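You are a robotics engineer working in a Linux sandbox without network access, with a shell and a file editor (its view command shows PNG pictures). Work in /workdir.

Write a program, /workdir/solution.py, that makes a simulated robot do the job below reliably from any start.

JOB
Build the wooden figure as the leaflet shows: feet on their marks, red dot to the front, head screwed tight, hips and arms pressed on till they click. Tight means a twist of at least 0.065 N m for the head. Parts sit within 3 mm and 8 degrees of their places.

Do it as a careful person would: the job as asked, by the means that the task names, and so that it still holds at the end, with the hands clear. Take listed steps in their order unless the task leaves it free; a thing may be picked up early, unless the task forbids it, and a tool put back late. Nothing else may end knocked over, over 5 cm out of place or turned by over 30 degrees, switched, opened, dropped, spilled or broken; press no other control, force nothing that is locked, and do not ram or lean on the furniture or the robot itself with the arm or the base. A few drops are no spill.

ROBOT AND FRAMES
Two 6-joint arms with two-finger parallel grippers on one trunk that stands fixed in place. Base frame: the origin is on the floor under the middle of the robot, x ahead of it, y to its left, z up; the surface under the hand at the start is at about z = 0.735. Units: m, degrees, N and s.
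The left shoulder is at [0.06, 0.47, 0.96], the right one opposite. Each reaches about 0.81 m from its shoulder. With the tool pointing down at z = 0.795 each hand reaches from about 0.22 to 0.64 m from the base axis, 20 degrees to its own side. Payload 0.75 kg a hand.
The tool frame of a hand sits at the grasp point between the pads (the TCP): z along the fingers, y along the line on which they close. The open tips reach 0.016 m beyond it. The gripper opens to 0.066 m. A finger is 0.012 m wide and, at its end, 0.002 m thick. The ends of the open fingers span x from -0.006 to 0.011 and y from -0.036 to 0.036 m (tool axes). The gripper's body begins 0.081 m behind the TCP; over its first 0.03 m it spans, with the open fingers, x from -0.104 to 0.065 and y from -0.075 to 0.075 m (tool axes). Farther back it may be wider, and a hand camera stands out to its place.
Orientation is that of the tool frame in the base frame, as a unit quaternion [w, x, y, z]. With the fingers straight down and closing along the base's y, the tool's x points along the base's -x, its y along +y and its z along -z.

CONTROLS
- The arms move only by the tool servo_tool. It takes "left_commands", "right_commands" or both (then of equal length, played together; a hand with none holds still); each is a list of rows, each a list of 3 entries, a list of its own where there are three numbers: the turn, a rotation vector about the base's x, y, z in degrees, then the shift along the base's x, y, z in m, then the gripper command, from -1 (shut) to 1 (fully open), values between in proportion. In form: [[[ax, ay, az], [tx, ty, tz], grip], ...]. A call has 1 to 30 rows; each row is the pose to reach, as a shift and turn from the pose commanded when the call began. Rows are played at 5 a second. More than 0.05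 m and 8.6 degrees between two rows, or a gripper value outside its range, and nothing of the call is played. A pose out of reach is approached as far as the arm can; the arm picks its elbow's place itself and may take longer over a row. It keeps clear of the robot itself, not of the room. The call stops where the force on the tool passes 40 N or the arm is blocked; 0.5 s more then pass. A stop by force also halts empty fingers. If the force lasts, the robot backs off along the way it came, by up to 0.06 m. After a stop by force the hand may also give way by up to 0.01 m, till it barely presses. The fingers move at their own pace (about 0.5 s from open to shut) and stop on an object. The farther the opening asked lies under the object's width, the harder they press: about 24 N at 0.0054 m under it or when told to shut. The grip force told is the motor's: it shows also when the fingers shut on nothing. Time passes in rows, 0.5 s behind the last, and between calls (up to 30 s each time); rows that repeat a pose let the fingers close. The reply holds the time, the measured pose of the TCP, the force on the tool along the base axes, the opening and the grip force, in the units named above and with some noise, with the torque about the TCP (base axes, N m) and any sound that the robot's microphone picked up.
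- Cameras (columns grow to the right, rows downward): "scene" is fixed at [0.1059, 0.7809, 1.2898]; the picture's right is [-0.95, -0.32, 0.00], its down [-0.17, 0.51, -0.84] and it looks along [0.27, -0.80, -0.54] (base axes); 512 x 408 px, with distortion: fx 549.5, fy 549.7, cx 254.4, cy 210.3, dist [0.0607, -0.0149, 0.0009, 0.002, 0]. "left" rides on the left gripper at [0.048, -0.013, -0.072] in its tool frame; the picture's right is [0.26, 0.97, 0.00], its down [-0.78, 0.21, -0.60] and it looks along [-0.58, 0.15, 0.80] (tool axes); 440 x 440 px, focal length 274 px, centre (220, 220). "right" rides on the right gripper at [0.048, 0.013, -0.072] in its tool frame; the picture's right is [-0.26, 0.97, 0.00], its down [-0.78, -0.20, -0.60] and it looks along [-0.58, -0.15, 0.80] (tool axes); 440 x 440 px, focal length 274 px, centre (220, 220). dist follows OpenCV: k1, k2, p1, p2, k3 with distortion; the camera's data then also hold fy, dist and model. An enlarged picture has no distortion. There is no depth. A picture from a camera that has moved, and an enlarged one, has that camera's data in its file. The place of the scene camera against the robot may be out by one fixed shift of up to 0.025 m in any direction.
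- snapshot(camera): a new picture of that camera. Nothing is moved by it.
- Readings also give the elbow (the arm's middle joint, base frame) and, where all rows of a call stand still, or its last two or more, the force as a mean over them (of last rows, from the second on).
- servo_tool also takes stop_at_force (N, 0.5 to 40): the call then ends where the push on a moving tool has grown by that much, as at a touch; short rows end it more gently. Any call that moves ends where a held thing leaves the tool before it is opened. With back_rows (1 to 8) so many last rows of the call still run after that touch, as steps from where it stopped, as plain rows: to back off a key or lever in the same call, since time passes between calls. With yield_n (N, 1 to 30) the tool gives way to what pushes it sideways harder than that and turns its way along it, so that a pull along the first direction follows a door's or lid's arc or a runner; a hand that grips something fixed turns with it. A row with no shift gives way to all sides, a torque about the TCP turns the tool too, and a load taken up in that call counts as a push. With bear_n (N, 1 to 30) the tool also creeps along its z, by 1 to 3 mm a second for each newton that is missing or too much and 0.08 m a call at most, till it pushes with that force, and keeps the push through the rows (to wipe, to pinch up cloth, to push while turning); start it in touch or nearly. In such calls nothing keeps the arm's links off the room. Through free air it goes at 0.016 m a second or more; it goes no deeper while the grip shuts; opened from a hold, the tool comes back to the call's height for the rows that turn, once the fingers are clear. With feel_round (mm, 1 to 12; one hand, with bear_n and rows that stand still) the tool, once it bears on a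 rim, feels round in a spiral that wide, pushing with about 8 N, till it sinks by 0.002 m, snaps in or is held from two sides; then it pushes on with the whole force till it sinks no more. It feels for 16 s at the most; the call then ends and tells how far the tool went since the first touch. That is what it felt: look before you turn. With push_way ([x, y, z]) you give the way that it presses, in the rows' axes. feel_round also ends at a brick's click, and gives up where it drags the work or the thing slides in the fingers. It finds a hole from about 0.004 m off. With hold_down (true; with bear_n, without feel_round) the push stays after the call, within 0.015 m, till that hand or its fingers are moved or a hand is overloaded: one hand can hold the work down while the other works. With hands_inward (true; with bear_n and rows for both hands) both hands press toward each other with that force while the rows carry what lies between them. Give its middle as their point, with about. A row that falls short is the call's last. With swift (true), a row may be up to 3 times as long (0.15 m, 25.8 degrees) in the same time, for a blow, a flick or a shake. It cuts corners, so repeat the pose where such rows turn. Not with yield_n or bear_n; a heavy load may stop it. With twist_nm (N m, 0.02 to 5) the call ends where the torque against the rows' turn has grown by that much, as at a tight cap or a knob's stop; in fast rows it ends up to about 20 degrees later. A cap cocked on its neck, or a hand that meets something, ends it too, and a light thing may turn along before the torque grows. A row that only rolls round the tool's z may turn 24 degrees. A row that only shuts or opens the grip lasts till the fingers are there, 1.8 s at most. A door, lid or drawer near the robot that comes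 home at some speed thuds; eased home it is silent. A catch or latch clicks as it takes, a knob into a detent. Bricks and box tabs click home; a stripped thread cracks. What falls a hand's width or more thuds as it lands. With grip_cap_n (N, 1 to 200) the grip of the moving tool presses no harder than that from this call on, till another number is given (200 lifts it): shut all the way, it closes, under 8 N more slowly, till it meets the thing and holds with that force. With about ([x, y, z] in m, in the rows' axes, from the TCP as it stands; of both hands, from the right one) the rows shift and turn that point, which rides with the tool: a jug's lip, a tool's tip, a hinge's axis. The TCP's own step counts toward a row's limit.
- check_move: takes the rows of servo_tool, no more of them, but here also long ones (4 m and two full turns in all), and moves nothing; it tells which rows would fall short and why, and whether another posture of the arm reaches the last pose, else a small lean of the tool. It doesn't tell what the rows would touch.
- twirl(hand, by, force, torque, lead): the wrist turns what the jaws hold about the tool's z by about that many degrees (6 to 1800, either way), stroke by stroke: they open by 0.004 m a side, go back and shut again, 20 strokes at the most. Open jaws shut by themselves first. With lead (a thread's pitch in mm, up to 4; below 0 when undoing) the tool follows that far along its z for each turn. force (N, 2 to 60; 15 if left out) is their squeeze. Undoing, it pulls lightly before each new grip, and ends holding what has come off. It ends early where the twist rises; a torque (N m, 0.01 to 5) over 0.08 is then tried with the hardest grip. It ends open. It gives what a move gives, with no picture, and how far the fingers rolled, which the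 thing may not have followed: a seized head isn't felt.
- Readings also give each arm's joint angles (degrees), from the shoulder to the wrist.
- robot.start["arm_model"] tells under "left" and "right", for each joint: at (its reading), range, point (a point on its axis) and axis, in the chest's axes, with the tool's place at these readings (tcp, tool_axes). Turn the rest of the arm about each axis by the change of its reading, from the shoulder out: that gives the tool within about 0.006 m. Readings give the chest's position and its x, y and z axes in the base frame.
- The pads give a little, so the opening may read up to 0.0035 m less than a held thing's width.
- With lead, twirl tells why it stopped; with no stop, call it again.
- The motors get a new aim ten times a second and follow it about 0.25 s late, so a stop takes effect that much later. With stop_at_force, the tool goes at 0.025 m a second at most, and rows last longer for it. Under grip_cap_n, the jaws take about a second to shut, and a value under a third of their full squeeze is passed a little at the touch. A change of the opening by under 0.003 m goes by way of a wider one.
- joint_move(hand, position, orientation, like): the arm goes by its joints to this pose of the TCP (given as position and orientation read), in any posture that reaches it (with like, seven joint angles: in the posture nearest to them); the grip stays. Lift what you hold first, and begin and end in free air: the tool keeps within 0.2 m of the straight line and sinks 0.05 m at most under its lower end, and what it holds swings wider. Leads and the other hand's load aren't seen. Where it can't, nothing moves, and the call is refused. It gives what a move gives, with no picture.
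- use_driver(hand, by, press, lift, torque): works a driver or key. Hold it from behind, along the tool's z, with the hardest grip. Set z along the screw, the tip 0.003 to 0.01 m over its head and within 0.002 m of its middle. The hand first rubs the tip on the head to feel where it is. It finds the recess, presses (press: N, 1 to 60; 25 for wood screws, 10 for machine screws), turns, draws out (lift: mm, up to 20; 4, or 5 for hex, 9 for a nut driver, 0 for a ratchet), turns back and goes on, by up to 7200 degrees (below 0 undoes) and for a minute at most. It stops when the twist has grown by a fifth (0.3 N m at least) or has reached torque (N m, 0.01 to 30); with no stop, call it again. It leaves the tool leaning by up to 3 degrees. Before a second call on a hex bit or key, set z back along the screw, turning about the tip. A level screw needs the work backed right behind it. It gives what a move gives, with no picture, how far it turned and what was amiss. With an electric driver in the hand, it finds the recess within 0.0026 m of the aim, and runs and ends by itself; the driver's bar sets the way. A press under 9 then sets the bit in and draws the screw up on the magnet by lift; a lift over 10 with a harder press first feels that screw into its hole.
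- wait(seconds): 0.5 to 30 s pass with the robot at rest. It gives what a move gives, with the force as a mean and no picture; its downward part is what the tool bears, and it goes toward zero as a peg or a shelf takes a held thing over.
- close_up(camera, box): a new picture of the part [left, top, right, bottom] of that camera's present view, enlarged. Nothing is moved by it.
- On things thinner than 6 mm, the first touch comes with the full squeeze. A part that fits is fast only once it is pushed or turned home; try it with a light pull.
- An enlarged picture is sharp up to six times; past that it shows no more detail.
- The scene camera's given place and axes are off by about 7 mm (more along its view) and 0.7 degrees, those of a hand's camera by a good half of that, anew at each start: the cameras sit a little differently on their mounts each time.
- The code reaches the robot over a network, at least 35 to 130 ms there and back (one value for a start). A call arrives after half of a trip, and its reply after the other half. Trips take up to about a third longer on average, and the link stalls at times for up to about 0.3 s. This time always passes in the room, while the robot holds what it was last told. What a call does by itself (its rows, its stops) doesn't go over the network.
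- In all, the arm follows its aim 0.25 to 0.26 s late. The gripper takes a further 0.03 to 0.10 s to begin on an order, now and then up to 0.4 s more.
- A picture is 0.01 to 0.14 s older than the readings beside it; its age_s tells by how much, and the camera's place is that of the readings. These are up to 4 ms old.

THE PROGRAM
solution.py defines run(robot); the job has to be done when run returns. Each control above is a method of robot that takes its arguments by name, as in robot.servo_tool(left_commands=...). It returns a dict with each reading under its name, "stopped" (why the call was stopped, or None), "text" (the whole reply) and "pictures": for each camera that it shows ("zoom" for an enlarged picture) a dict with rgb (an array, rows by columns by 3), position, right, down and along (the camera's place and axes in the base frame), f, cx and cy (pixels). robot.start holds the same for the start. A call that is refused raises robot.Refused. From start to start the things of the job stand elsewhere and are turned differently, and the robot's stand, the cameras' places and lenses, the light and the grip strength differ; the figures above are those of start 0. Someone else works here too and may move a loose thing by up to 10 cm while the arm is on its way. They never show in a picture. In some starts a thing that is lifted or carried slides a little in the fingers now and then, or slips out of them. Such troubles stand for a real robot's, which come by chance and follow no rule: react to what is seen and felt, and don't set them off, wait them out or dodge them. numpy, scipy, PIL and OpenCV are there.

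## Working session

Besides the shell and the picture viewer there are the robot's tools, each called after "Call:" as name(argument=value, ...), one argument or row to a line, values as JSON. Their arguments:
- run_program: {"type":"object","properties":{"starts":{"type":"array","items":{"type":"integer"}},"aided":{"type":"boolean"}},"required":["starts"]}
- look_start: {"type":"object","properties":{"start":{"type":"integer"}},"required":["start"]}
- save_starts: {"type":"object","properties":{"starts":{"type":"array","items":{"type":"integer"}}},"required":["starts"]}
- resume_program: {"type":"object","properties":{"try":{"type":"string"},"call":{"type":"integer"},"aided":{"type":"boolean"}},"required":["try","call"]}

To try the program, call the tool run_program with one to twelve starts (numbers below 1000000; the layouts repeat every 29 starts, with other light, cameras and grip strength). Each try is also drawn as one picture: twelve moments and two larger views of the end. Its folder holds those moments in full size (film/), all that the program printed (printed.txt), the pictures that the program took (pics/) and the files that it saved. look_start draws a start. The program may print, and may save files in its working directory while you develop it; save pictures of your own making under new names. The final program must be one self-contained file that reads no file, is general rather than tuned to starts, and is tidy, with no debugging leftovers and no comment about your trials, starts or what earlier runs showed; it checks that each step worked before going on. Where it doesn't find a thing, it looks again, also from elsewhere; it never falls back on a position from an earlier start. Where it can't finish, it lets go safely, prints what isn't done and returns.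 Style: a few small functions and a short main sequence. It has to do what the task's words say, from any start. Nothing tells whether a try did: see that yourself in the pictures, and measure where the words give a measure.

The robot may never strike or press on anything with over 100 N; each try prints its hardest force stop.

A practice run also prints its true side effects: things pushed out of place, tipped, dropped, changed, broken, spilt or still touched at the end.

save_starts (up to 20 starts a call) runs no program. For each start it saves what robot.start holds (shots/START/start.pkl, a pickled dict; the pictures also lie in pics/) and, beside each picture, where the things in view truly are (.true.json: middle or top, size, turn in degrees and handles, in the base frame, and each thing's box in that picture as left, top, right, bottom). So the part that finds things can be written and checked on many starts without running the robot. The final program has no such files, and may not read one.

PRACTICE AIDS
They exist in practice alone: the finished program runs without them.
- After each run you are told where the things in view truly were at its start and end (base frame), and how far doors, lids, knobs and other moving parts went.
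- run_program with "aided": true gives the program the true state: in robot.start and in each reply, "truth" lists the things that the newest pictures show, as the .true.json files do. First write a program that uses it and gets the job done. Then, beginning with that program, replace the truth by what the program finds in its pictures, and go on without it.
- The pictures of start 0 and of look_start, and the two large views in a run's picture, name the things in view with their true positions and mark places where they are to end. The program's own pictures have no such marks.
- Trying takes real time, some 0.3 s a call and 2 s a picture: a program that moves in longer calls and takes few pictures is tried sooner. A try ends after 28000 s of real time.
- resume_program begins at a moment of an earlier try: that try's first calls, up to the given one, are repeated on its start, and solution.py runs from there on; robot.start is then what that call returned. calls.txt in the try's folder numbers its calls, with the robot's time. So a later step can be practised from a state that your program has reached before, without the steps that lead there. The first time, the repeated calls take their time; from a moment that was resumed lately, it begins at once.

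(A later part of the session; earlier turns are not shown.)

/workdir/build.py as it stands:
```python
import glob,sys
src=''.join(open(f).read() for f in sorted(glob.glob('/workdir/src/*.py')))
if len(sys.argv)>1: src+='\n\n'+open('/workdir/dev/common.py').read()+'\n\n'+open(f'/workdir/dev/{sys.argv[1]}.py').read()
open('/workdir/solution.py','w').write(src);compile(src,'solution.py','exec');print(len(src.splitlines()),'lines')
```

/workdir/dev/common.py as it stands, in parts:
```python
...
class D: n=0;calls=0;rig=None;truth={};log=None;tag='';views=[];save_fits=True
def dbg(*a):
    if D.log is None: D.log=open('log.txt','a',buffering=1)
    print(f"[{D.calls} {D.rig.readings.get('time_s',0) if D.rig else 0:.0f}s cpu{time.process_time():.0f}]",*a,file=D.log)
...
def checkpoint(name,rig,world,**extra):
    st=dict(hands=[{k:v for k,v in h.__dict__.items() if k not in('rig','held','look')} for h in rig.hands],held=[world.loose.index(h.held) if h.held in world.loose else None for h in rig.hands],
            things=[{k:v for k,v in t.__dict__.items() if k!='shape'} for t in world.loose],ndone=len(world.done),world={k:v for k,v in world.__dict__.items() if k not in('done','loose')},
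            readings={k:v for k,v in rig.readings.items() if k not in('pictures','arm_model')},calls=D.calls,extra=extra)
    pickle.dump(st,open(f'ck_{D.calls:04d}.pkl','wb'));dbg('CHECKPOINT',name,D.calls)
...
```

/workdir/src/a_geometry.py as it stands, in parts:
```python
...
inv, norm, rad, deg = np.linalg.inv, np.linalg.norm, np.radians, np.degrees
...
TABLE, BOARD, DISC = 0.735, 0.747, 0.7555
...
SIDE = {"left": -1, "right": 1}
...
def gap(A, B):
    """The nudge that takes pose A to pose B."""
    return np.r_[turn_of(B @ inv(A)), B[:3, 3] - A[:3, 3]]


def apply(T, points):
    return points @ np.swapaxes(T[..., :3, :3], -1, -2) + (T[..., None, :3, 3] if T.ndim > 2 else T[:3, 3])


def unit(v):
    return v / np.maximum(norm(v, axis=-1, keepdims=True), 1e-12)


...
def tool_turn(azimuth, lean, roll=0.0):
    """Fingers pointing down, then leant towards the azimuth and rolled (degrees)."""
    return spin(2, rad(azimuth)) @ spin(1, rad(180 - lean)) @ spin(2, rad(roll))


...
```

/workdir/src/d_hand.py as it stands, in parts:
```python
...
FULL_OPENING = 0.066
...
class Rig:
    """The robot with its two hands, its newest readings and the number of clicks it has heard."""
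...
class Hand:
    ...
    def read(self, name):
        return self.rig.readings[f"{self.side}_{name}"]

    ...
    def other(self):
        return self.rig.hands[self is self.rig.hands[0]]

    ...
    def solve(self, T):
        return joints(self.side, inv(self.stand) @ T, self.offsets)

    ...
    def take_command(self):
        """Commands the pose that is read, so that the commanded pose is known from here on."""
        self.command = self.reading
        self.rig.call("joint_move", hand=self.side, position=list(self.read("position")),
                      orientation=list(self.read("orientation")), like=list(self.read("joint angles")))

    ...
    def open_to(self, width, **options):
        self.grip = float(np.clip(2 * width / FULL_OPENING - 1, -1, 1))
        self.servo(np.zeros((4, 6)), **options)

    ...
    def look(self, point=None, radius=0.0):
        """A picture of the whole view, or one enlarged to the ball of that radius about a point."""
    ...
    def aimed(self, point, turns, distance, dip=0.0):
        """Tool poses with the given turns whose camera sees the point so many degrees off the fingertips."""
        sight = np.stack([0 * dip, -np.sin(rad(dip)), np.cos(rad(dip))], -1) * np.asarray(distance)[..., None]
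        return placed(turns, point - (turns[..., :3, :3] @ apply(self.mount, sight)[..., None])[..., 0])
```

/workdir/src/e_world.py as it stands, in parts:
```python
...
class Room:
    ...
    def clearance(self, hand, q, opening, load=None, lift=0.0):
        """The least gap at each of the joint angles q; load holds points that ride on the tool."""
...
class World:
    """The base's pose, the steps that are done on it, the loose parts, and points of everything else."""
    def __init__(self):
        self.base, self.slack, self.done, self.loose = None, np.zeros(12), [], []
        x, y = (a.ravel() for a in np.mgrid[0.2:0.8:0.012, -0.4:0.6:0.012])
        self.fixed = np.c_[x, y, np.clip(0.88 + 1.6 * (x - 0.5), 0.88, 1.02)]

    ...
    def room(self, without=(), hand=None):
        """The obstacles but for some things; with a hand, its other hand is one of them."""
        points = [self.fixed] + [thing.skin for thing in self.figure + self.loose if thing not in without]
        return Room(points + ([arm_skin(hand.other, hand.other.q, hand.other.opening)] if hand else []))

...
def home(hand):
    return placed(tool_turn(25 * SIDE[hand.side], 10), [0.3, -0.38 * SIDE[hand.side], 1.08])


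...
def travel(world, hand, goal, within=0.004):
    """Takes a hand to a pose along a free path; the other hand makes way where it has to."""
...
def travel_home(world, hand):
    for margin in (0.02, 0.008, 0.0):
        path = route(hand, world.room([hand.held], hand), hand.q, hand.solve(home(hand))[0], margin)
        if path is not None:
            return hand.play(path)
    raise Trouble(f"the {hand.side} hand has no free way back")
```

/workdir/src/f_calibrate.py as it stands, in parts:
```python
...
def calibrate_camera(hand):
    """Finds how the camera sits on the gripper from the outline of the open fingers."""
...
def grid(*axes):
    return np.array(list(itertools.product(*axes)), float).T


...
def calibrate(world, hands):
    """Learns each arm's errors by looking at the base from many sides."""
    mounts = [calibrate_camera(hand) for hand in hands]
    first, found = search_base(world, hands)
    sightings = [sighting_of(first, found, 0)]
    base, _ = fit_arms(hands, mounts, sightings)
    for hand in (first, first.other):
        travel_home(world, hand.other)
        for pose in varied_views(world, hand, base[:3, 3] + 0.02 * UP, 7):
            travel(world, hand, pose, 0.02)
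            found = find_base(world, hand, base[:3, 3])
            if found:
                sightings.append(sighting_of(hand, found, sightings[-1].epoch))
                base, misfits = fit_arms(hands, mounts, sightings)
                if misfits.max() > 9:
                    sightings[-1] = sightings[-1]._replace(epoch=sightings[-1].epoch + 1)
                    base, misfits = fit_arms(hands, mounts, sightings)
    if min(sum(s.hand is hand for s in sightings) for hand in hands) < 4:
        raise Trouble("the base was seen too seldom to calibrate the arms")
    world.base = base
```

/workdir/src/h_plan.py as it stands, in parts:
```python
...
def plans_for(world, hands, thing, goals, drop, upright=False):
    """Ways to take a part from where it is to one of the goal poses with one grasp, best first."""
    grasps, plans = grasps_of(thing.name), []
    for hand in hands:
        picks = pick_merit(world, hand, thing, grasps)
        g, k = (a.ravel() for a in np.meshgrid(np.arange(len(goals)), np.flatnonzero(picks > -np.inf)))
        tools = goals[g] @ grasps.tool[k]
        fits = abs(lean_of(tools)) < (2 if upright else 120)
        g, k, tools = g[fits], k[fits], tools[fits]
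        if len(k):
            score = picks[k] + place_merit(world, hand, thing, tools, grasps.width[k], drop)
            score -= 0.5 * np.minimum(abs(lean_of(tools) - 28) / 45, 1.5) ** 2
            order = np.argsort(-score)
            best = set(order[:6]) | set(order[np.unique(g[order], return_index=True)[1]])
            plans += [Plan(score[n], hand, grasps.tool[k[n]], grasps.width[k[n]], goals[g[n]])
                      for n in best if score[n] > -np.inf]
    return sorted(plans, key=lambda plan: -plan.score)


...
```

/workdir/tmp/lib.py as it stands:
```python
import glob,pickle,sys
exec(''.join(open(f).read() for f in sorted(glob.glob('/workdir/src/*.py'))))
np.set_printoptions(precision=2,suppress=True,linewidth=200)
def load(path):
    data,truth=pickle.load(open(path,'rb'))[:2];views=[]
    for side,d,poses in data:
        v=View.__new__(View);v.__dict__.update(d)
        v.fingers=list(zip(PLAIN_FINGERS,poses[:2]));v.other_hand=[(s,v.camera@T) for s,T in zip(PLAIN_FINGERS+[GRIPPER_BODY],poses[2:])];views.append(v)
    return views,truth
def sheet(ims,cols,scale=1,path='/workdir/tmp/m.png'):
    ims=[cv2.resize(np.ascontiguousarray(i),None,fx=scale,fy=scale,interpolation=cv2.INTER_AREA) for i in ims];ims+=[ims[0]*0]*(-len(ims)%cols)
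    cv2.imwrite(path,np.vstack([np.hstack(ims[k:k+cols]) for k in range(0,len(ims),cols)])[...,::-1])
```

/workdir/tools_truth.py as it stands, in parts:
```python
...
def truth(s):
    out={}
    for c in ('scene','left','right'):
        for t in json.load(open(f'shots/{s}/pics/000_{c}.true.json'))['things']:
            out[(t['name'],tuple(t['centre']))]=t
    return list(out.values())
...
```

View /workdir/tmp/m.png

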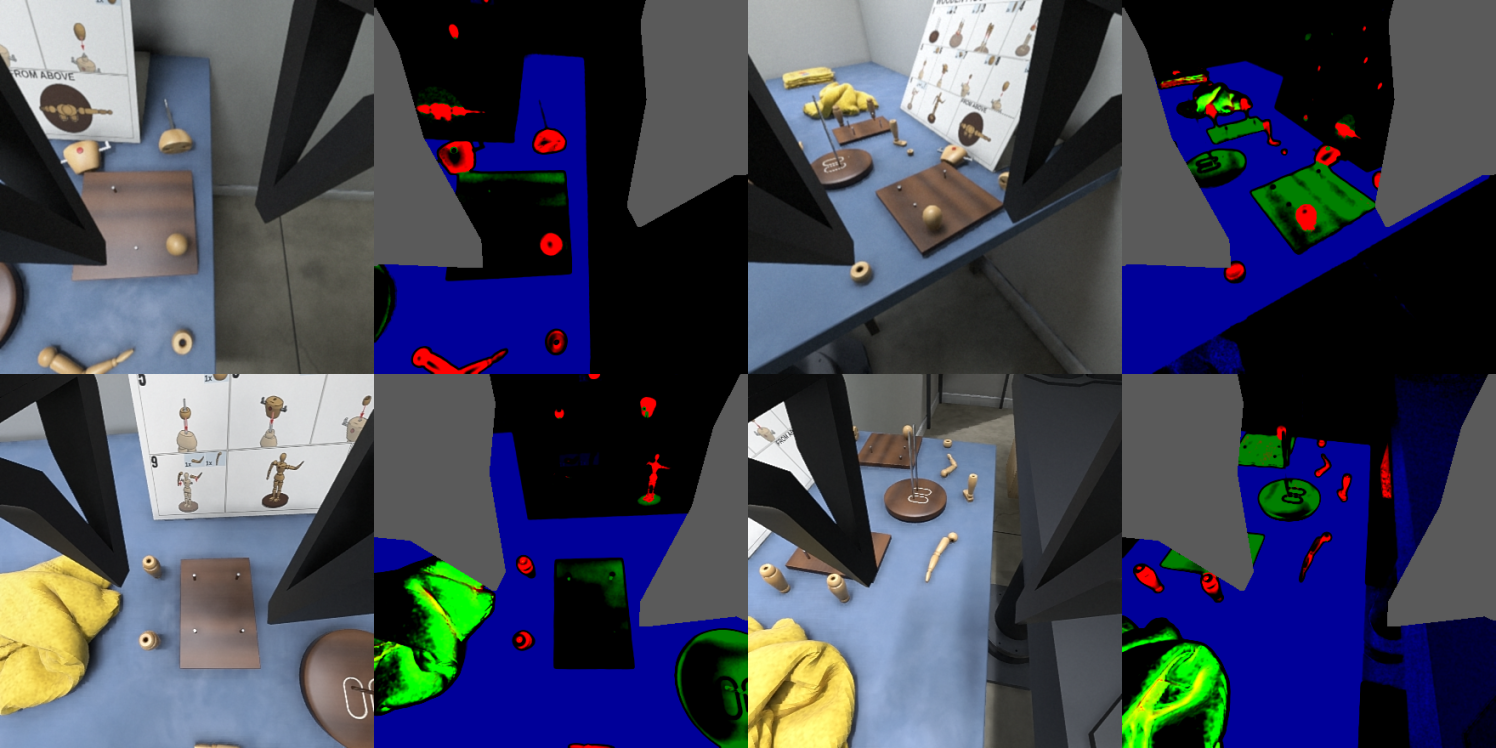

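```bash
cd /workdir; mkdir -p bak; cp -r src bak/src_ctx3a; python3 - <<'E'
p='src/e_world.py';s=open(p).read()
s=s.replace("np.clip(0.88 + 1.6 * (x - 0.5), 0.88, 1.02)]","np.clip(0.88 + 1.6 * (x - 0.5) + 0.9 * np.maximum(-0.2 - y, 0), 0.88, 1.02)]")
open(p,'w').write(s)
p='src/f_calibrate.py';s=open(p).read()
s=s.replace('''    mounts = [calibrate_camera(hand) for hand in hands]
''','''    for hand in hands:
        hand.take_command()
    mounts = [calibrate_camera(hand) for hand in hands]
''')
open(p,'w').write(s)
E
cat > src/g_survey.py <<'E'


# ---------------------------------------------------------------- surveying the table

def covering_views(world, hands, points, aims, distance, count):
    """(hand, pose) pairs whose pictures together show the points from as many sides as may be."""
    options, sights = [], []
    for hand in hands:
        aim, azimuth, lean, roll = grid(range(len(aims)), np.arange(-30, 121, 30) * SIDE[hand.side], (-30, -12, 6, 22), (-50, 0, 50))
        poses = hand.aimed(aims[aim.astype(int)], tool_turn(azimuth, lean, roll), distance, 14.0)
        q, reach = hand.solve(poses)
        poses, q = poses[reach > rad(10)], q[reach > rad(10)]
        poses = poses[world.room().clearance(hand, q, FULL_OPENING) > 0.025]
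        cameras = poses @ hand.mount
        X = apply(inv(cameras), points)
        u, v = X[..., 0] / X[..., 2], X[..., 1] / X[..., 2]
        shown = (X[..., 2] > 0) & (abs(u) < np.clip(0.42 - 0.25 * v, 0, 0.75) + 0.4 * (v < -0.2)) & (abs(v) < 0.75)
        worth = shown * np.minimum(1.1 * distance / norm(X, axis=2), 1) ** 2
        options += [(hand, pose) for pose in poses]
        sights.append(np.concatenate([unit(cameras[:, None, :3, 3] - points), worth[..., None]], 2))
    sights, chosen = np.concatenate(sights), []
    novelty, seen = np.ones(sights.shape[:2]), np.zeros(len(points))
    while len(chosen) < min(count, len(options)):
        k = (sights[..., 3] * novelty / (1 + seen) ** 1.5).sum(1).argmax()
        apart = norm(sights[..., :3] - sights[k, :, :3], axis=2) / 0.7
        novelty = np.where(sights[k, :, 3] > 0.3, np.minimum(novelty, apart), novelty)
        seen += sights[k, :, 3]
        chosen.append(options[k])
    return sorted(chosen, key=lambda option: (option[0].side, option[0].solve(option[1])[0][5]))


def take_views(world, poses, *window):
    views = []
    for hand, pose in poses:
        if norm(gap(hand.other.tool, home(hand.other))[3:]) > 0.05:
            travel_home(world, hand.other)
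        if hand.opening < FULL_OPENING - 0.003:
            hand.open_to(FULL_OPENING)
        travel(world, hand, pose, 0.02)
        views.append(hand.look(*window))
    return views


def survey_views(world, hands):
    points = grid(np.arange(0.2, 0.67, 0.04), np.arange(-0.32, 0.43, 0.04), [TABLE]).T
    aims = grid((0.28, 0.4, 0.52), np.arange(-0.25, 0.36, 0.1), [TABLE]).T
    return take_views(world, covering_views(world, hands, points, aims, 0.32, 14))
E
cat > dev/sv.py <<'E'
def pack(V): return [(None,{k:x for k,x in v.__dict__.items() if k not in('fingers','other_hand')},[T for _,T in v.fingers]+[inv(v.camera)@T for _,T in v.other_hand]) for v in V]
def run(robot):
    rig=Rig(robot);world=World();D.rig=rig
    try:
        calibrate(world,rig.hands);checkpoint('cal',rig,world)
        V=survey_views(world,rig.hands);checkpoint('views',rig,world)
        pickle.dump((pack(V),list(D.truth.values()),world.base),open('survey.pkl','wb'))
    except Exception: dbg(traceback.format_exc());print('EXC')
E
python3 build.py sv
```

```text
1539 lines
```

Call:
run_program(
  starts=[0,1,3,4,5,6,11,13,18,19,21],
  aided=true,
)

```text
start 0: the program ran to its end; ended at 130 s after 75 calls; force stops 0; side effects: none; picture: runs/019_start0/film.png
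truly, at the start (base frame, m): figure base middle [0.326, 0.131, 0.807], turned -83.0 degrees; shin with foot middle [0.509, 0.153, 0.763], turned -77.0 degrees; thigh middle [0.514, 0.248, 0.763], turned -67.0 degrees; shin with foot middle [0.318, 0.376, 0.763], turned -110.0 degrees; thigh middle [0.516, 0.373, 0.763], turned -170.0 degrees; waist ball middle [0.201, 0.212, 0.742], turned 123.0 degrees; chest piece middle [0.435, 0.061, 0.756], turned 104.0 degrees; neck middle [0.278, -0.106, 0.74], turned 76.0 degrees; hips with spine middle [0.537, -0.024, 0.774], turned 94.0 degrees; head middle [0.374, -0.087, 0.764], turned -90.0 degrees; hanging arm middle [0.294, 0.271, 0.742], turned -175.0 degrees; waving arm middle [0.247, -0.027, 0.742], turned -138.0 degrees; trunk parts board middle [0.41, -0.037, 0.749], turned -90.0 degrees; leg parts board middle [0.41, 0.285, 0.751], turned -90.0 degrees; leaflet middle [0.642, 0.127, 0.868], turned -90.0 degrees; yellow t-shirt middle [0.402, 0.519, 0.761], its own corners (two of the hem, then the upper outer ends) [[0.42, 0.511, 0.736], [0.386, 0.57, 0.736], [0.364, 0.606, 0.74], [0.469, 0.446, 0.736]], the middle of its top edge [0.402, 0.634, 0.736], 24% lying open
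truly, at the end (base frame, m): figure base middle [0.326, 0.131, 0.807], turned -83.0 degrees; shin with foot middle [0.509, 0.153, 0.763], turned -77.0 degrees; thigh middle [0.514, 0.248, 0.763], turned -67.0 degrees; shin with foot middle [0.318, 0.376, 0.763], turned -110.0 degrees; thigh middle [0.516, 0.373, 0.763], turned -170.0 degrees; waist ball middle [0.201, 0.212, 0.742], turned 123.0 degrees; chest piece middle [0.435, 0.061, 0.756], turned 104.0 degrees; neck middle [0.278, -0.106, 0.74], turned 76.0 degrees; hips with spine middle [0.537, -0.024, 0.774], turned 94.0 degrees; head middle [0.374, -0.087, 0.764], turned -90.0 degrees; hanging arm middle [0.294, 0.271, 0.742], turned -175.0 degrees; waving arm middle [0.247, -0.027, 0.742], turned -138.0 degrees; trunk parts board middle [0.41, -0.037, 0.749], turned -90.0 degrees; yellow t-shirt middle [0.402, 0.519, 0.761], its own corners (two of the hem, then the upper outer ends) [[0.42, 0.511, 0.736], [0.386, 0.57, 0.736], [0.364, 0.606, 0.74], [0.469, 0.446, 0.736]], the middle of its top edge [0.402, 0.634, 0.736], 24% lying open; leg parts board middle [0.41, 0.285, 0.751], turned -90.0 degrees

start 1: the program ran to its end; ended at 137 s after 72 calls; force stops 0; side effects: none; picture: runs/019_start1/film.png
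truly, at the start (base frame, m): figure base middle [0.361, 0.087, 0.807], turned -90.0 degrees; shin with foot middle [0.25, 0.01, 0.763], turned 39.0 degrees; thigh middle [0.498, 0.183, 0.744], turned -170.0 degrees; shin with foot middle [0.5, 0.044, 0.763], turned -58.0 degrees; thigh middle [0.244, 0.182, 0.763], turned 180.0 degrees; waist ball middle [0.515, -0.192, 0.742], turned 179.0 degrees; chest piece middle [0.463, -0.043, 0.768], turned 157.0 degrees; neck middle [0.465, 0.09, 0.74], turned -36.0 degrees; hips with spine middle [0.456, -0.18, 0.786], turned 180.0 degrees; head middle [0.424, -0.137, 0.764], turned -90.0 degrees; hanging arm middle [0.325, 0.236, 0.742], turned -158.0 degrees; waving arm middle [0.333, -0.082, 0.742], turned -96.0 degrees; leg parts board middle [0.46, 0.266, 0.751], turned -99.0 degrees; trunk parts board middle [0.46, -0.087, 0.749], turned -90.0 degrees; leaflet middle [0.679, 0.087, 0.868], turned -86.0 degrees; yellow t-shirt middle [0.452, 0.469, 0.761], its own corners (two of the hem, then the upper outer ends) [[0.47, 0.461, 0.736], [0.436, 0.519, 0.736], [0.414, 0.556, 0.74], [0.519, 0.396, 0.736]], the middle of its top edge [0.452, 0.584, 0.736], 24% lying open
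truly, at the end (base frame, m): figure base middle [0.361, 0.087, 0.807], turned -90.0 degrees; shin with foot middle [0.25, 0.01, 0.763], turned 39.0 degrees; thigh middle [0.498, 0.183, 0.744], turned -170.0 degrees; shin with foot middle [0.5, 0.044, 0.763], turned -58.0 degrees; thigh middle [0.244, 0.182, 0.763], turned 180.0 degrees; waist ball middle [0.515, -0.192, 0.742], turned 179.0 degrees; chest piece middle [0.463, -0.043, 0.768], turned 157.0 degrees; neck middle [0.465, 0.09, 0.74], turned -36.0 degrees; hips with spine middle [0.456, -0.18, 0.786], turned 180.0 degrees; head middle [0.424, -0.137, 0.764], turned -90.0 degrees; hanging arm middle [0.325, 0.236, 0.742], turned -158.0 degrees; waving arm middle [0.333, -0.082, 0.742], turned -96.0 degrees; trunk parts board middle [0.46, -0.087, 0.749], turned -90.0 degrees; leaflet middle [0.679, 0.087, 0.868], turned -86.0 degrees; yellow t-shirt middle [0.452, 0.469, 0.761], its own corners (two of the hem, then the upper outer ends) [[0.47, 0.461, 0.736], [0.436, 0.519, 0.736], [0.414, 0.556, 0.74], [0.519, 0.396, 0.736]], the middle of its top edge [0.452, 0.584, 0.736], 24% lying open; leg parts board middle [0.46, 0.266, 0.751], turned -99.0 degrees

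start 3: the program ran to its end; ended at 133 s after 72 calls; force stops 0; side effects: none; picture: runs/019_start3/film.png
truly, at the start (base frame, m): figure base middle [0.34, 0.122, 0.807], turned -89.0 degrees; shin with foot middle [0.346, 0.269, 0.775], turned -68.0 degrees; thigh middle [0.486, 0.194, 0.763], turned 43.0 degrees; shin with foot middle [0.42, 0.196, 0.743], turned -79.0 degrees; thigh middle [0.235, 0.144, 0.763], turned -87.0 degrees; waist ball middle [0.528, 0.01, 0.742], turned 128.0 degrees; chest piece middle [0.47, -0.104, 0.768], turned -19.0 degrees; hips with spine middle [0.456, 0.121, 0.786], turned -88.0 degrees; head middle [0.4, -0.103, 0.764], turned -86.0 degrees; hanging arm middle [0.263, 0.311, 0.742], turned -157.0 degrees; waving arm middle [0.258, -0.045, 0.742], turned -121.0 degrees; trunk parts board middle [0.433, -0.051, 0.749], turned -86.0 degrees; leg parts board middle [0.406, 0.298, 0.751], turned -80.0 degrees; yellow t-shirt middle [0.402, 0.519, 0.761], its own corners (two of the hem, then the upper outer ends) [[0.42, 0.511, 0.736], [0.386, 0.57, 0.736], [0.364, 0.606, 0.74], [0.468, 0.446, 0.736]], the middle of its top edge [0.402, 0.634, 0.736], 24% lying open; leaflet middle [0.642, 0.109, 0.868], turned -90.0 degrees
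truly, at the end (base frame, m): figure base middle [0.34, 0.122, 0.807], turned -89.0 degrees; shin with foot middle [0.346, 0.269, 0.775], turned -68.0 degrees; thigh middle [0.486, 0.194, 0.763], turned 43.0 degrees; shin with foot middle [0.42, 0.196, 0.743], turned -79.0 degrees; thigh middle [0.235, 0.144, 0.763], turned -87.0 degrees; waist ball middle [0.528, 0.01, 0.742], turned 128.0 degrees; chest piece middle [0.47, -0.104, 0.768], turned -19.0 degrees; neck middle [0.248, 0.22, 0.74], turned -95.0 degrees; hips with spine middle [0.456, 0.121, 0.786], turned -88.0 degrees; head middle [0.4, -0.103, 0.764], turned -86.0 degrees; hanging arm middle [0.263, 0.311, 0.742], turned -157.0 degrees; waving arm middle [0.258, -0.045, 0.742], turned -121.0 degrees; trunk parts board middle [0.433, -0.051, 0.749], turned -86.0 degrees; leaflet middle [0.642, 0.109, 0.868], turned -90.0 degrees; yellow t-shirt middle [0.402, 0.519, 0.761], its own corners (two of the hem, then the upper outer ends) [[0.42, 0.511, 0.736], [0.386, 0.57, 0.736], [0.364, 0.606, 0.74], [0.468, 0.446, 0.736]], the middle of its top edge [0.402, 0.634, 0.736], 24% lying open; leg parts board middle [0.406, 0.298, 0.751], turned -80.0 degrees

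start 4: the program ran to its end; ended at 126 s after 70 calls; force stops 0; side effects: none; picture: runs/019_start4/film.png
truly, at the start (base frame, m): figure base middle [0.501, 0.085, 0.807], turned 88.0 degrees; shin with foot middle [0.569, 0.266, 0.743], turned 9.0 degrees; thigh middle [0.509, 0.337, 0.763], turned -115.0 degrees; shin with foot middle [0.292, 0.138, 0.763], turned 152.0 degrees; thigh middle [0.402, 0.047, 0.763], turned 162.0 degrees; waist ball middle [0.4, 0.129, 0.742], turned -10.0 degrees; chest piece middle [0.337, 0.051, 0.756], turned 81.0 degrees; neck middle [0.347, -0.161, 0.74], turned -40.0 degrees; hips with spine middle [0.511, -0.124, 0.798], turned -87.0 degrees; head middle [0.419, -0.127, 0.764], turned -170.0 degrees; hanging arm middle [0.308, 0.27, 0.742], turned -173.0 degrees; waving arm middle [0.323, -0.078, 0.742], turned -132.0 degrees; leg parts board middle [0.45, 0.231, 0.751], turned -88.0 degrees; yellow t-shirt middle [0.452, 0.469, 0.761], its own corners (two of the hem, then the upper outer ends) [[0.47, 0.461, 0.736], [0.436, 0.519, 0.736], [0.414, 0.556, 0.74], [0.519, 0.396, 0.736]], the middle of its top edge [0.452, 0.584, 0.736], 24% lying open; trunk parts board middle [0.469, -0.084, 0.749], turned -87.0 degrees; leaflet middle [0.689, 0.047, 0.868], turned -89.0 degrees
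truly, at the end (base frame, m): figure base middle [0.52, 0.108, 0.807], turned 91.0 degrees; shin with foot middle [0.569, 0.266, 0.743], turned 9.0 degrees; thigh middle [0.509, 0.337, 0.763], turned -115.0 degrees; shin with foot middle [0.292, 0.138, 0.763], turned 152.0 degrees; thigh middle [0.402, 0.047, 0.763], turned 162.0 degrees; waist ball middle [0.4, 0.129, 0.742], turned -10.0 degrees; chest piece middle [0.337, 0.051, 0.756], turned 81.0 degrees; neck middle [0.347, -0.161, 0.74], turned -40.0 degrees; hips with spine middle [0.511, -0.124, 0.798], turned -87.0 degrees; head middle [0.419, -0.127, 0.764], turned -170.0 degrees; hanging arm middle [0.308, 0.27, 0.742], turned -173.0 degrees; waving arm middle [0.323, -0.078, 0.742], turned -132.0 degrees; yellow t-shirt middle [0.452, 0.469, 0.761], its own corners (two of the hem, then the upper outer ends) [[0.47, 0.461, 0.736], [0.436, 0.519, 0.736], [0.414, 0.556, 0.74], [0.519, 0.396, 0.736]], the middle of its top edge [0.452, 0.584, 0.736], 24% lying open; trunk parts board middle [0.469, -0.084, 0.749], turned -87.0 degrees; leg parts board middle [0.45, 0.231, 0.751], turned -88.0 degrees

start 5: the program ran to its end; ended at 134 s after 74 calls; force stops 0; side effects: none; picture: runs/019_start5/film.png
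truly, at the start (base frame, m): figure base middle [0.328, 0.137, 0.807], turned -87.0 degrees; shin with foot middle [0.53, 0.336, 0.763], turned -84.0 degrees; thigh middle [0.422, 0.366, 0.763], turned -146.0 degrees; shin with foot middle [0.284, 0.373, 0.763], turned -139.0 degrees; thigh middle [0.211, 0.162, 0.763], turned 65.0 degrees; waist ball middle [0.496, 0.126, 0.742], turned -118.0 degrees; chest piece middle [0.517, 0.029, 0.748], turned -90.0 degrees; neck middle [0.451, -0.139, 0.74], turned -98.0 degrees; hips with spine middle [0.512, -0.084, 0.791], turned -4.0 degrees; head middle [0.374, -0.087, 0.764], turned -90.0 degrees; hanging arm middle [0.27, 0.279, 0.742], turned -164.0 degrees; waving arm middle [0.275, -0.066, 0.742], turned -139.0 degrees; leg parts board middle [0.41, 0.285, 0.751], turned -90.0 degrees; yellow t-shirt middle [0.402, 0.519, 0.761], its own corners (two of the hem, then the upper outer ends) [[0.42, 0.511, 0.736], [0.386, 0.57, 0.736], [0.364, 0.606, 0.74], [0.468, 0.446, 0.736]], the middle of its top edge [0.402, 0.634, 0.736], 24% lying open; trunk parts board middle [0.41, -0.037, 0.749], turned -90.0 degrees; leaflet middle [0.643, 0.095, 0.868], turned -89.0 degrees
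truly, at the end (base frame, m): figure base middle [0.388, 0.121, 0.807], turned -87.0 degrees; shin with foot middle [0.53, 0.336, 0.763], turned -84.0 degrees; thigh middle [0.422, 0.366, 0.763], turned -146.0 degrees; shin with foot middle [0.284, 0.373, 0.763], turned -139.0 degrees; thigh middle [0.211, 0.162, 0.763], turned 65.0 degrees; waist ball middle [0.496, 0.126, 0.742], turned -118.0 degrees; chest piece middle [0.517, 0.029, 0.748], turned -90.0 degrees; neck middle [0.451, -0.139, 0.74], turned -98.0 degrees; hips with spine middle [0.512, -0.084, 0.791], turned -4.0 degrees; head middle [0.374, -0.087, 0.764], turned -90.0 degrees; hanging arm middle [0.27, 0.279, 0.742], turned -164.0 degrees; waving arm middle [0.275, -0.066, 0.742], turned -139.0 degrees; trunk parts board middle [0.41, -0.037, 0.749], turned -90.0 degrees; yellow t-shirt middle [0.402, 0.519, 0.761], its own corners (two of the hem, then the upper outer ends) [[0.42, 0.511, 0.736], [0.386, 0.57, 0.736], [0.364, 0.606, 0.74], [0.468, 0.446, 0.736]], the middle of its top edge [0.402, 0.634, 0.736], 24% lying open; leg parts board middle [0.41, 0.285, 0.751], turned -90.0 degrees

start 6: the program ran to its end; ended at 128 s after 71 calls; force stops 0; side effects: none; picture: runs/019_start6/film.png
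truly, at the start (base frame, m): figure base middle [0.385, 0.085, 0.807], turned -90.0 degrees; shin with foot middle [0.266, 0.081, 0.763], turned 19.0 degrees; thigh middle [0.513, 0.043, 0.763], turned -20.0 degrees; shin with foot middle [0.406, 0.163, 0.754], turned -2.0 degrees; thigh middle [0.242, 0.144, 0.763], turned -151.0 degrees; waist ball middle [0.48, -0.135, 0.754], turned -100.0 degrees; chest piece middle [0.527, 0.108, 0.756], turned -162.0 degrees; neck middle [0.569, -0.066, 0.74], turned -91.0 degrees; hips with spine middle [0.304, -0.17, 0.786], turned 166.0 degrees; head middle [0.369, -0.155, 0.752], turned 9.0 degrees; hanging arm middle [0.319, 0.24, 0.742], turned 175.0 degrees; waving arm middle [0.323, -0.077, 0.742], turned -140.0 degrees; trunk parts board middle [0.468, -0.088, 0.749], turned -93.0 degrees; leg parts board middle [0.46, 0.261, 0.751], turned -87.0 degrees; yellow t-shirt middle [0.452, 0.469, 0.761], its own corners (two of the hem, then the upper outer ends) [[0.47, 0.461, 0.736], [0.436, 0.52, 0.736], [0.414, 0.556, 0.74], [0.518, 0.396, 0.736]], the middle of its top edge [0.452, 0.584, 0.736], 24% lying open; leaflet middle [0.689, 0.045, 0.868], turned -90.0 degrees
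truly, at the end (base frame, m): figure base middle [0.385, 0.085, 0.807], turned -90.0 degrees; shin with foot middle [0.266, 0.081, 0.763], turned 19.0 degrees; thigh middle [0.513, 0.043, 0.763], turned -20.0 degrees; shin with foot middle [0.406, 0.163, 0.754], turned -2.0 degrees; thigh middle [0.242, 0.144, 0.763], turned -151.0 degrees; waist ball middle [0.48, -0.135, 0.754], turned -100.0 degrees; chest piece middle [0.527, 0.108, 0.756], turned -162.0 degrees; neck middle [0.569, -0.066, 0.74], turned -91.0 degrees; hips with spine middle [0.304, -0.17, 0.786], turned 166.0 degrees; head middle [0.369, -0.155, 0.752], turned 9.0 degrees; hanging arm middle [0.319, 0.24, 0.742], turned 175.0 degrees; waving arm middle [0.323, -0.077, 0.742], turned -140.0 degrees; yellow t-shirt middle [0.452, 0.469, 0.761], its own corners (two of the hem, then the upper outer ends) [[0.47, 0.461, 0.736], [0.436, 0.52, 0.736], [0.414, 0.556, 0.74], [0.518, 0.396, 0.736]], the middle of its top edge [0.452, 0.584, 0.736], 24% lying open; trunk parts board middle [0.468, -0.088, 0.749], turned -93.0 degrees; leg parts board middle [0.46, 0.261, 0.751], turned -87.0 degrees

start 11: the program ran to its end; ended at 124 s after 72 calls; force stops 0; side effects: none; picture: runs/019_start11/film.png
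truly, at the start (base frame, m): figure base middle [0.385, 0.035, 0.807], turned -90.0 degrees; shin with foot middle [0.554, 0.01, 0.763], turned -82.0 degrees; thigh middle [0.381, 0.279, 0.763], turned 159.0 degrees; shin with foot middle [0.564, 0.25, 0.763], turned -60.0 degrees; thigh middle [0.541, -0.031, 0.763], turned -131.0 degrees; waist ball middle [0.274, 0.042, 0.742], turned 60.0 degrees; chest piece middle [0.46, -0.041, 0.748], turned -1.0 degrees; neck middle [0.474, -0.205, 0.752], turned -70.0 degrees; hips with spine middle [0.553, -0.112, 0.786], turned -86.0 degrees; head middle [0.424, -0.187, 0.764], turned -90.0 degrees; hanging arm middle [0.327, 0.175, 0.742], turned -167.0 degrees; waving arm middle [0.317, -0.096, 0.742], turned -113.0 degrees; leg parts board middle [0.46, 0.185, 0.751], turned -90.0 degrees; trunk parts board middle [0.46, -0.137, 0.749], turned -90.0 degrees; yellow t-shirt middle [0.452, 0.419, 0.761], its own corners (two of the hem, then the upper outer ends) [[0.47, 0.411, 0.736], [0.436, 0.469, 0.736], [0.414, 0.506, 0.74], [0.519, 0.346, 0.736]], the middle of its top edge [0.452, 0.534, 0.736], 24% lying open
truly, at the end (base frame, m): figure base middle [0.385, 0.035, 0.807], turned -90.0 degrees; shin with foot middle [0.554, 0.01, 0.763], turned -82.0 degrees; thigh middle [0.381, 0.279, 0.763], turned 159.0 degrees; shin with foot middle [0.564, 0.25, 0.763], turned -60.0 degrees; thigh middle [0.541, -0.031, 0.763], turned -131.0 degrees; waist ball middle [0.274, 0.042, 0.742], turned 60.0 degrees; chest piece middle [0.46, -0.041, 0.748], turned -1.0 degrees; neck middle [0.474, -0.205, 0.752], turned -70.0 degrees; hips with spine middle [0.553, -0.112, 0.786], turned -86.0 degrees; head middle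 [0.424, -0.187, 0.764], turned -90.0 degrees; hanging arm middle [0.327, 0.175, 0.742], turned -167.0 degrees; waving arm middle [0.317, -0.096, 0.742], turned -113.0 degrees; trunk parts board middle [0.46, -0.137, 0.749], turned -90.0 degrees; leaflet middle [0.689, -0.005, 0.868], turned -90.0 degrees; yellow t-shirt middle [0.452, 0.419, 0.761], its own corners (two of the hem, then the upper outer ends) [[0.47, 0.411, 0.736], [0.436, 0.469, 0.736], [0.414, 0.506, 0.74], [0.519, 0.346, 0.736]], the middle of its top edge [0.452, 0.534, 0.736], 24% lying open; leg parts board middle [0.46, 0.185, 0.751], turned -90.0 degrees

start 13: the program ran to its end; ended at 126 s after 68 calls; force stops 0; side effects: none; picture: runs/019_start13/film.png
truly, at the start (base frame, m): figure base middle [0.542, 0.074, 0.807], turned 174.0 degrees; shin with foot middle [0.494, 0.222, 0.775], turned -27.0 degrees; thigh middle [0.349, 0.199, 0.763], turned 72.0 degrees; shin with foot middle [0.357, 0.153, 0.763], turned 176.0 degrees; thigh middle [0.538, 0.196, 0.775], turned -42.0 degrees; waist ball middle [0.662, 0.206, 0.742], turned 38.0 degrees; chest piece middle [0.412, 0.073, 0.756], turned 137.0 degrees; neck middle [0.376, -0.13, 0.74], turned 126.0 degrees; hips with spine middle [0.6, -0.054, 0.798], turned 27.0 degrees; head middle [0.529, -0.149, 0.764], turned -94.0 degrees; hanging arm middle [0.436, 0.216, 0.742], turned -173.0 degrees; waving arm middle [0.397, -0.044, 0.742], turned -126.0 degrees; leg parts board middle [0.56, 0.235, 0.751], turned -90.0 degrees; trunk parts board middle [0.568, -0.101, 0.749], turned -94.0 degrees; yellow t-shirt middle [0.552, 0.469, 0.761], its own corners (two of the hem, then the upper outer ends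) [[0.57, 0.461, 0.736], [0.536, 0.519, 0.736], [0.514, 0.556, 0.74], [0.619, 0.396, 0.736]], the middle of its top edge [0.552, 0.584, 0.736], 24% lying open
truly, at the end (base frame, m): figure base middle [0.542, 0.074, 0.807], turned 174.0 degrees; shin with foot middle [0.494, 0.222, 0.775], turned -27.0 degrees; thigh middle [0.349, 0.199, 0.763], turned 72.0 degrees; shin with foot middle [0.357, 0.153, 0.763], turned 176.0 degrees; thigh middle [0.538, 0.196, 0.775], turned -42.0 degrees; waist ball middle [0.662, 0.206, 0.742], turned 38.0 degrees; chest piece middle [0.412, 0.073, 0.756], turned 137.0 degrees; neck middle [0.376, -0.13, 0.74], turned 126.0 degrees; hips with spine middle [0.6, -0.054, 0.798], turned 27.0 degrees; head middle [0.529, -0.149, 0.764], turned -94.0 degrees; hanging arm middle [0.436, 0.216, 0.742], turned -173.0 degrees; waving arm middle [0.397, -0.044, 0.742], turned -126.0 degrees; yellow t-shirt middle [0.552, 0.469, 0.761], its own corners (two of the hem, then the upper outer ends) [[0.57, 0.461, 0.736], [0.536, 0.519, 0.736], [0.514, 0.556, 0.74], [0.619, 0.396, 0.736]], the middle of its top edge [0.552, 0.584, 0.736], 24% lying open

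start 18: the program ran to its end; ended at 121 s after 70 calls; force stops 0; side effects: none; picture: runs/019_start18/film.png
truly, at the start (base frame, m): figure base middle [0.469, 0.085, 0.807], turned -169.0 degrees; shin with foot middle [0.262, 0.084, 0.763], turned -131.0 degrees; thigh middle [0.416, 0.303, 0.763], turned -119.0 degrees; shin with foot middle [0.541, 0.284, 0.763], turned -56.0 degrees; thigh middle [0.474, 0.201, 0.775], turned -112.0 degrees; waist ball middle [0.265, 0.032, 0.742], turned 130.0 degrees; chest piece middle [0.483, -0.044, 0.768], turned -9.0 degrees; neck middle [0.354, 0.112, 0.74], turned -148.0 degrees; hips with spine middle [0.586, -0.116, 0.781], turned 73.0 degrees; head middle [0.441, -0.102, 0.764], turned 28.0 degrees; hanging arm middle [0.304, 0.205, 0.742], turned 171.0 degrees; waving arm middle [0.291, -0.096, 0.742], turned -117.0 degrees; leg parts board middle [0.452, 0.227, 0.751], turned -92.0 degrees; yellow t-shirt middle [0.452, 0.469, 0.761], its own corners (two of the hem, then the upper outer ends) [[0.47, 0.461, 0.736], [0.436, 0.52, 0.736], [0.414, 0.556, 0.74], [0.518, 0.396, 0.736]], the middle of its top edge [0.452, 0.584, 0.736], 24% lying open; trunk parts board middle [0.46, -0.087, 0.749], turned -90.0 degrees; leaflet middle [0.679, 0.021, 0.868], turned -90.0 degrees
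truly, at the end (base frame, m): figure base middle [0.469, 0.085, 0.807], turned -169.0 degrees; shin with foot middle [0.262, 0.084, 0.763], turned -131.0 degrees; thigh middle [0.416, 0.303, 0.763], turned -119.0 degrees; shin with foot middle [0.541, 0.284, 0.763], turned -56.0 degrees; thigh middle [0.474, 0.201, 0.775], turned -112.0 degrees; waist ball middle [0.265, 0.032, 0.742], turned 130.0 degrees; chest piece middle [0.483, -0.044, 0.768], turned -9.0 degrees; neck middle [0.354, 0.112, 0.74], turned -148.0 degrees; hips with spine middle [0.586, -0.116, 0.781], turned 73.0 degrees; head middle [0.441, -0.102, 0.764], turned 28.0 degrees; hanging arm middle [0.304, 0.205, 0.742], turned 171.0 degrees; waving arm middle [0.291, -0.096, 0.742], turned -117.0 degrees; yellow t-shirt middle [0.452, 0.469, 0.761], its own corners (two of the hem, then the upper outer ends) [[0.47, 0.461, 0.736], [0.436, 0.52, 0.736], [0.414, 0.556, 0.74], [0.518, 0.396, 0.736]], the middle of its top edge [0.452, 0.584, 0.736], 24% lying open; leg parts board middle [0.452, 0.227, 0.751], turned -92.0 degrees; trunk parts board middle [0.46, -0.087, 0.749], turned -90.0 degrees

start 19: the program ran to its end; ended at 127 s after 71 calls; force stops 0; side effects: none; picture: runs/019_start19/film.png
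truly, at the start (base frame, m): figure base middle [0.385, -0.015, 0.807], turned -90.0 degrees; shin with foot middle [0.45, 0.06, 0.743], turned 52.0 degrees; thigh middle [0.265, -0.014, 0.763], turned 70.0 degrees; shin with foot middle [0.38, 0.07, 0.743], turned 41.0 degrees; thigh middle [0.384, 0.239, 0.763], turned 176.0 degrees; waist ball middle [0.506, -0.151, 0.754], turned 173.0 degrees; chest piece middle [0.512, 0.025, 0.756], turned -103.0 degrees; neck middle [0.43, -0.293, 0.74], turned -61.0 degrees; hips with spine middle [0.555, -0.051, 0.786], turned -172.0 degrees; head middle [0.435, -0.236, 0.764], turned -86.0 degrees; hanging arm middle [0.299, 0.14, 0.742], turned -155.0 degrees; waving arm middle [0.309, -0.206, 0.742], turned -122.0 degrees; trunk parts board middle [0.467, -0.184, 0.749], turned -86.0 degrees; leg parts board middle [0.458, 0.154, 0.751], turned -84.0 degrees
truly, at the end (base frame, m): figure base middle [0.385, -0.015, 0.807], turned -90.0 degrees; shin with foot middle [0.45, 0.06, 0.743], turned 52.0 degrees; thigh middle [0.265, -0.014, 0.763], turned 70.0 degrees; shin with foot middle [0.38, 0.07, 0.743], turned 41.0 degrees; thigh middle [0.384, 0.239, 0.763], turned 176.0 degrees; waist ball middle [0.506, -0.151, 0.754], turned 173.0 degrees; chest piece middle [0.512, 0.025, 0.756], turned -103.0 degrees; neck middle [0.43, -0.293, 0.74], turned -61.0 degrees; hips with spine middle [0.555, -0.051, 0.786], turned -172.0 degrees; head middle [0.435, -0.236, 0.764], turned -86.0 degrees; hanging arm middle [0.299, 0.14, 0.742], turned -155.0 degrees; waving arm middle [0.309, -0.206, 0.742], turned -122.0 degrees; trunk parts board middle [0.467, -0.184, 0.749], turned -86.0 degrees; leaflet middle [0.689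, -0.055, 0.868], turned -90.0 degrees; leg parts board middle [0.458, 0.154, 0.751], turned -84.0 degrees; yellow t-shirt middle [0.452, 0.369, 0.761], its own corners (two of the hem, then the upper outer ends) [[0.47, 0.361, 0.736], [0.436, 0.419, 0.736], [0.414, 0.456, 0.74], [0.519, 0.296, 0.736]], the middle of its top edge [0.452, 0.484, 0.736], 24% lying open

start 21: the program ran to its end; ended at 130 s after 69 calls; force stops 0; side effects: none; picture: runs/019_start21/film.png
truly, at the start (base frame, m): figure base middle [0.474, 0.0, 0.807], turned -135.0 degrees; shin with foot middle [0.531, -0.151, 0.763], turned -129.0 degrees; thigh middle [0.637, 0.165, 0.763], turned 45.0 degrees; shin with foot middle [0.369, 0.039, 0.763], turned 62.0 degrees; thigh middle [0.524, -0.086, 0.763], turned -89.0 degrees; waist ball middle [0.407, -0.303, 0.742], turned -49.0 degrees; chest piece middle [0.494, -0.213, 0.756], turned -159.0 degrees; neck middle [0.58, -0.136, 0.74], turned -136.0 degrees; hips with spine middle [0.415, -0.182, 0.798], turned 37.0 degrees; head middle [0.337, -0.193, 0.764], turned 34.0 degrees; hanging arm middle [0.53, 0.154, 0.742], turned 131.0 degrees; waving arm middle [0.316, -0.054, 0.742], turned -156.0 degrees; trunk parts board middle [0.405, -0.175, 0.749], turned -135.0 degrees; leaflet middle [0.66, -0.243, 0.868], turned -135.0 degrees; leg parts board middle [0.633, 0.053, 0.751], turned -135.0 degrees
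truly, at the end (base frame, m): figure base middle [0.474, 0.0, 0.807], turned -135.0 degrees; shin with foot middle [0.531, -0.151, 0.763], turned -129.0 degrees; thigh middle [0.637, 0.165, 0.763], turned 45.0 degrees; shin with foot middle [0.369, 0.039, 0.763], turned 62.0 degrees; thigh middle [0.524, -0.086, 0.763], turned -89.0 degrees; waist ball middle [0.407, -0.303, 0.742], turned -49.0 degrees; chest piece middle [0.494, -0.213, 0.756], turned -159.0 degrees; neck middle [0.58, -0.136, 0.74], turned -136.0 degrees; hips with spine middle [0.415, -0.182, 0.798], turned 37.0 degrees; head middle [0.337, -0.193, 0.764], turned 34.0 degrees; hanging arm middle [0.53, 0.154, 0.742], turned 131.0 degrees; waving arm middle [0.316, -0.054, 0.742], turned -156.0 degrees; trunk parts board middle [0.405, -0.175, 0.749], turned -135.0 degrees
```

```bash
cd /workdir; cat runs/019_start*/log.txt | grep -v CHECK | cut -c1-200 | head; cat > tmp/s1.py <<'E'
exec(open('/workdir/tmp/lib.py').read())
views,truth=load('runs/019_start5/survey.pkl')
sheet([v.rgb[::-1,::-1] for v in views],5,.65)
E
python3 tmp/s1.py
```

```text
(no output)
```

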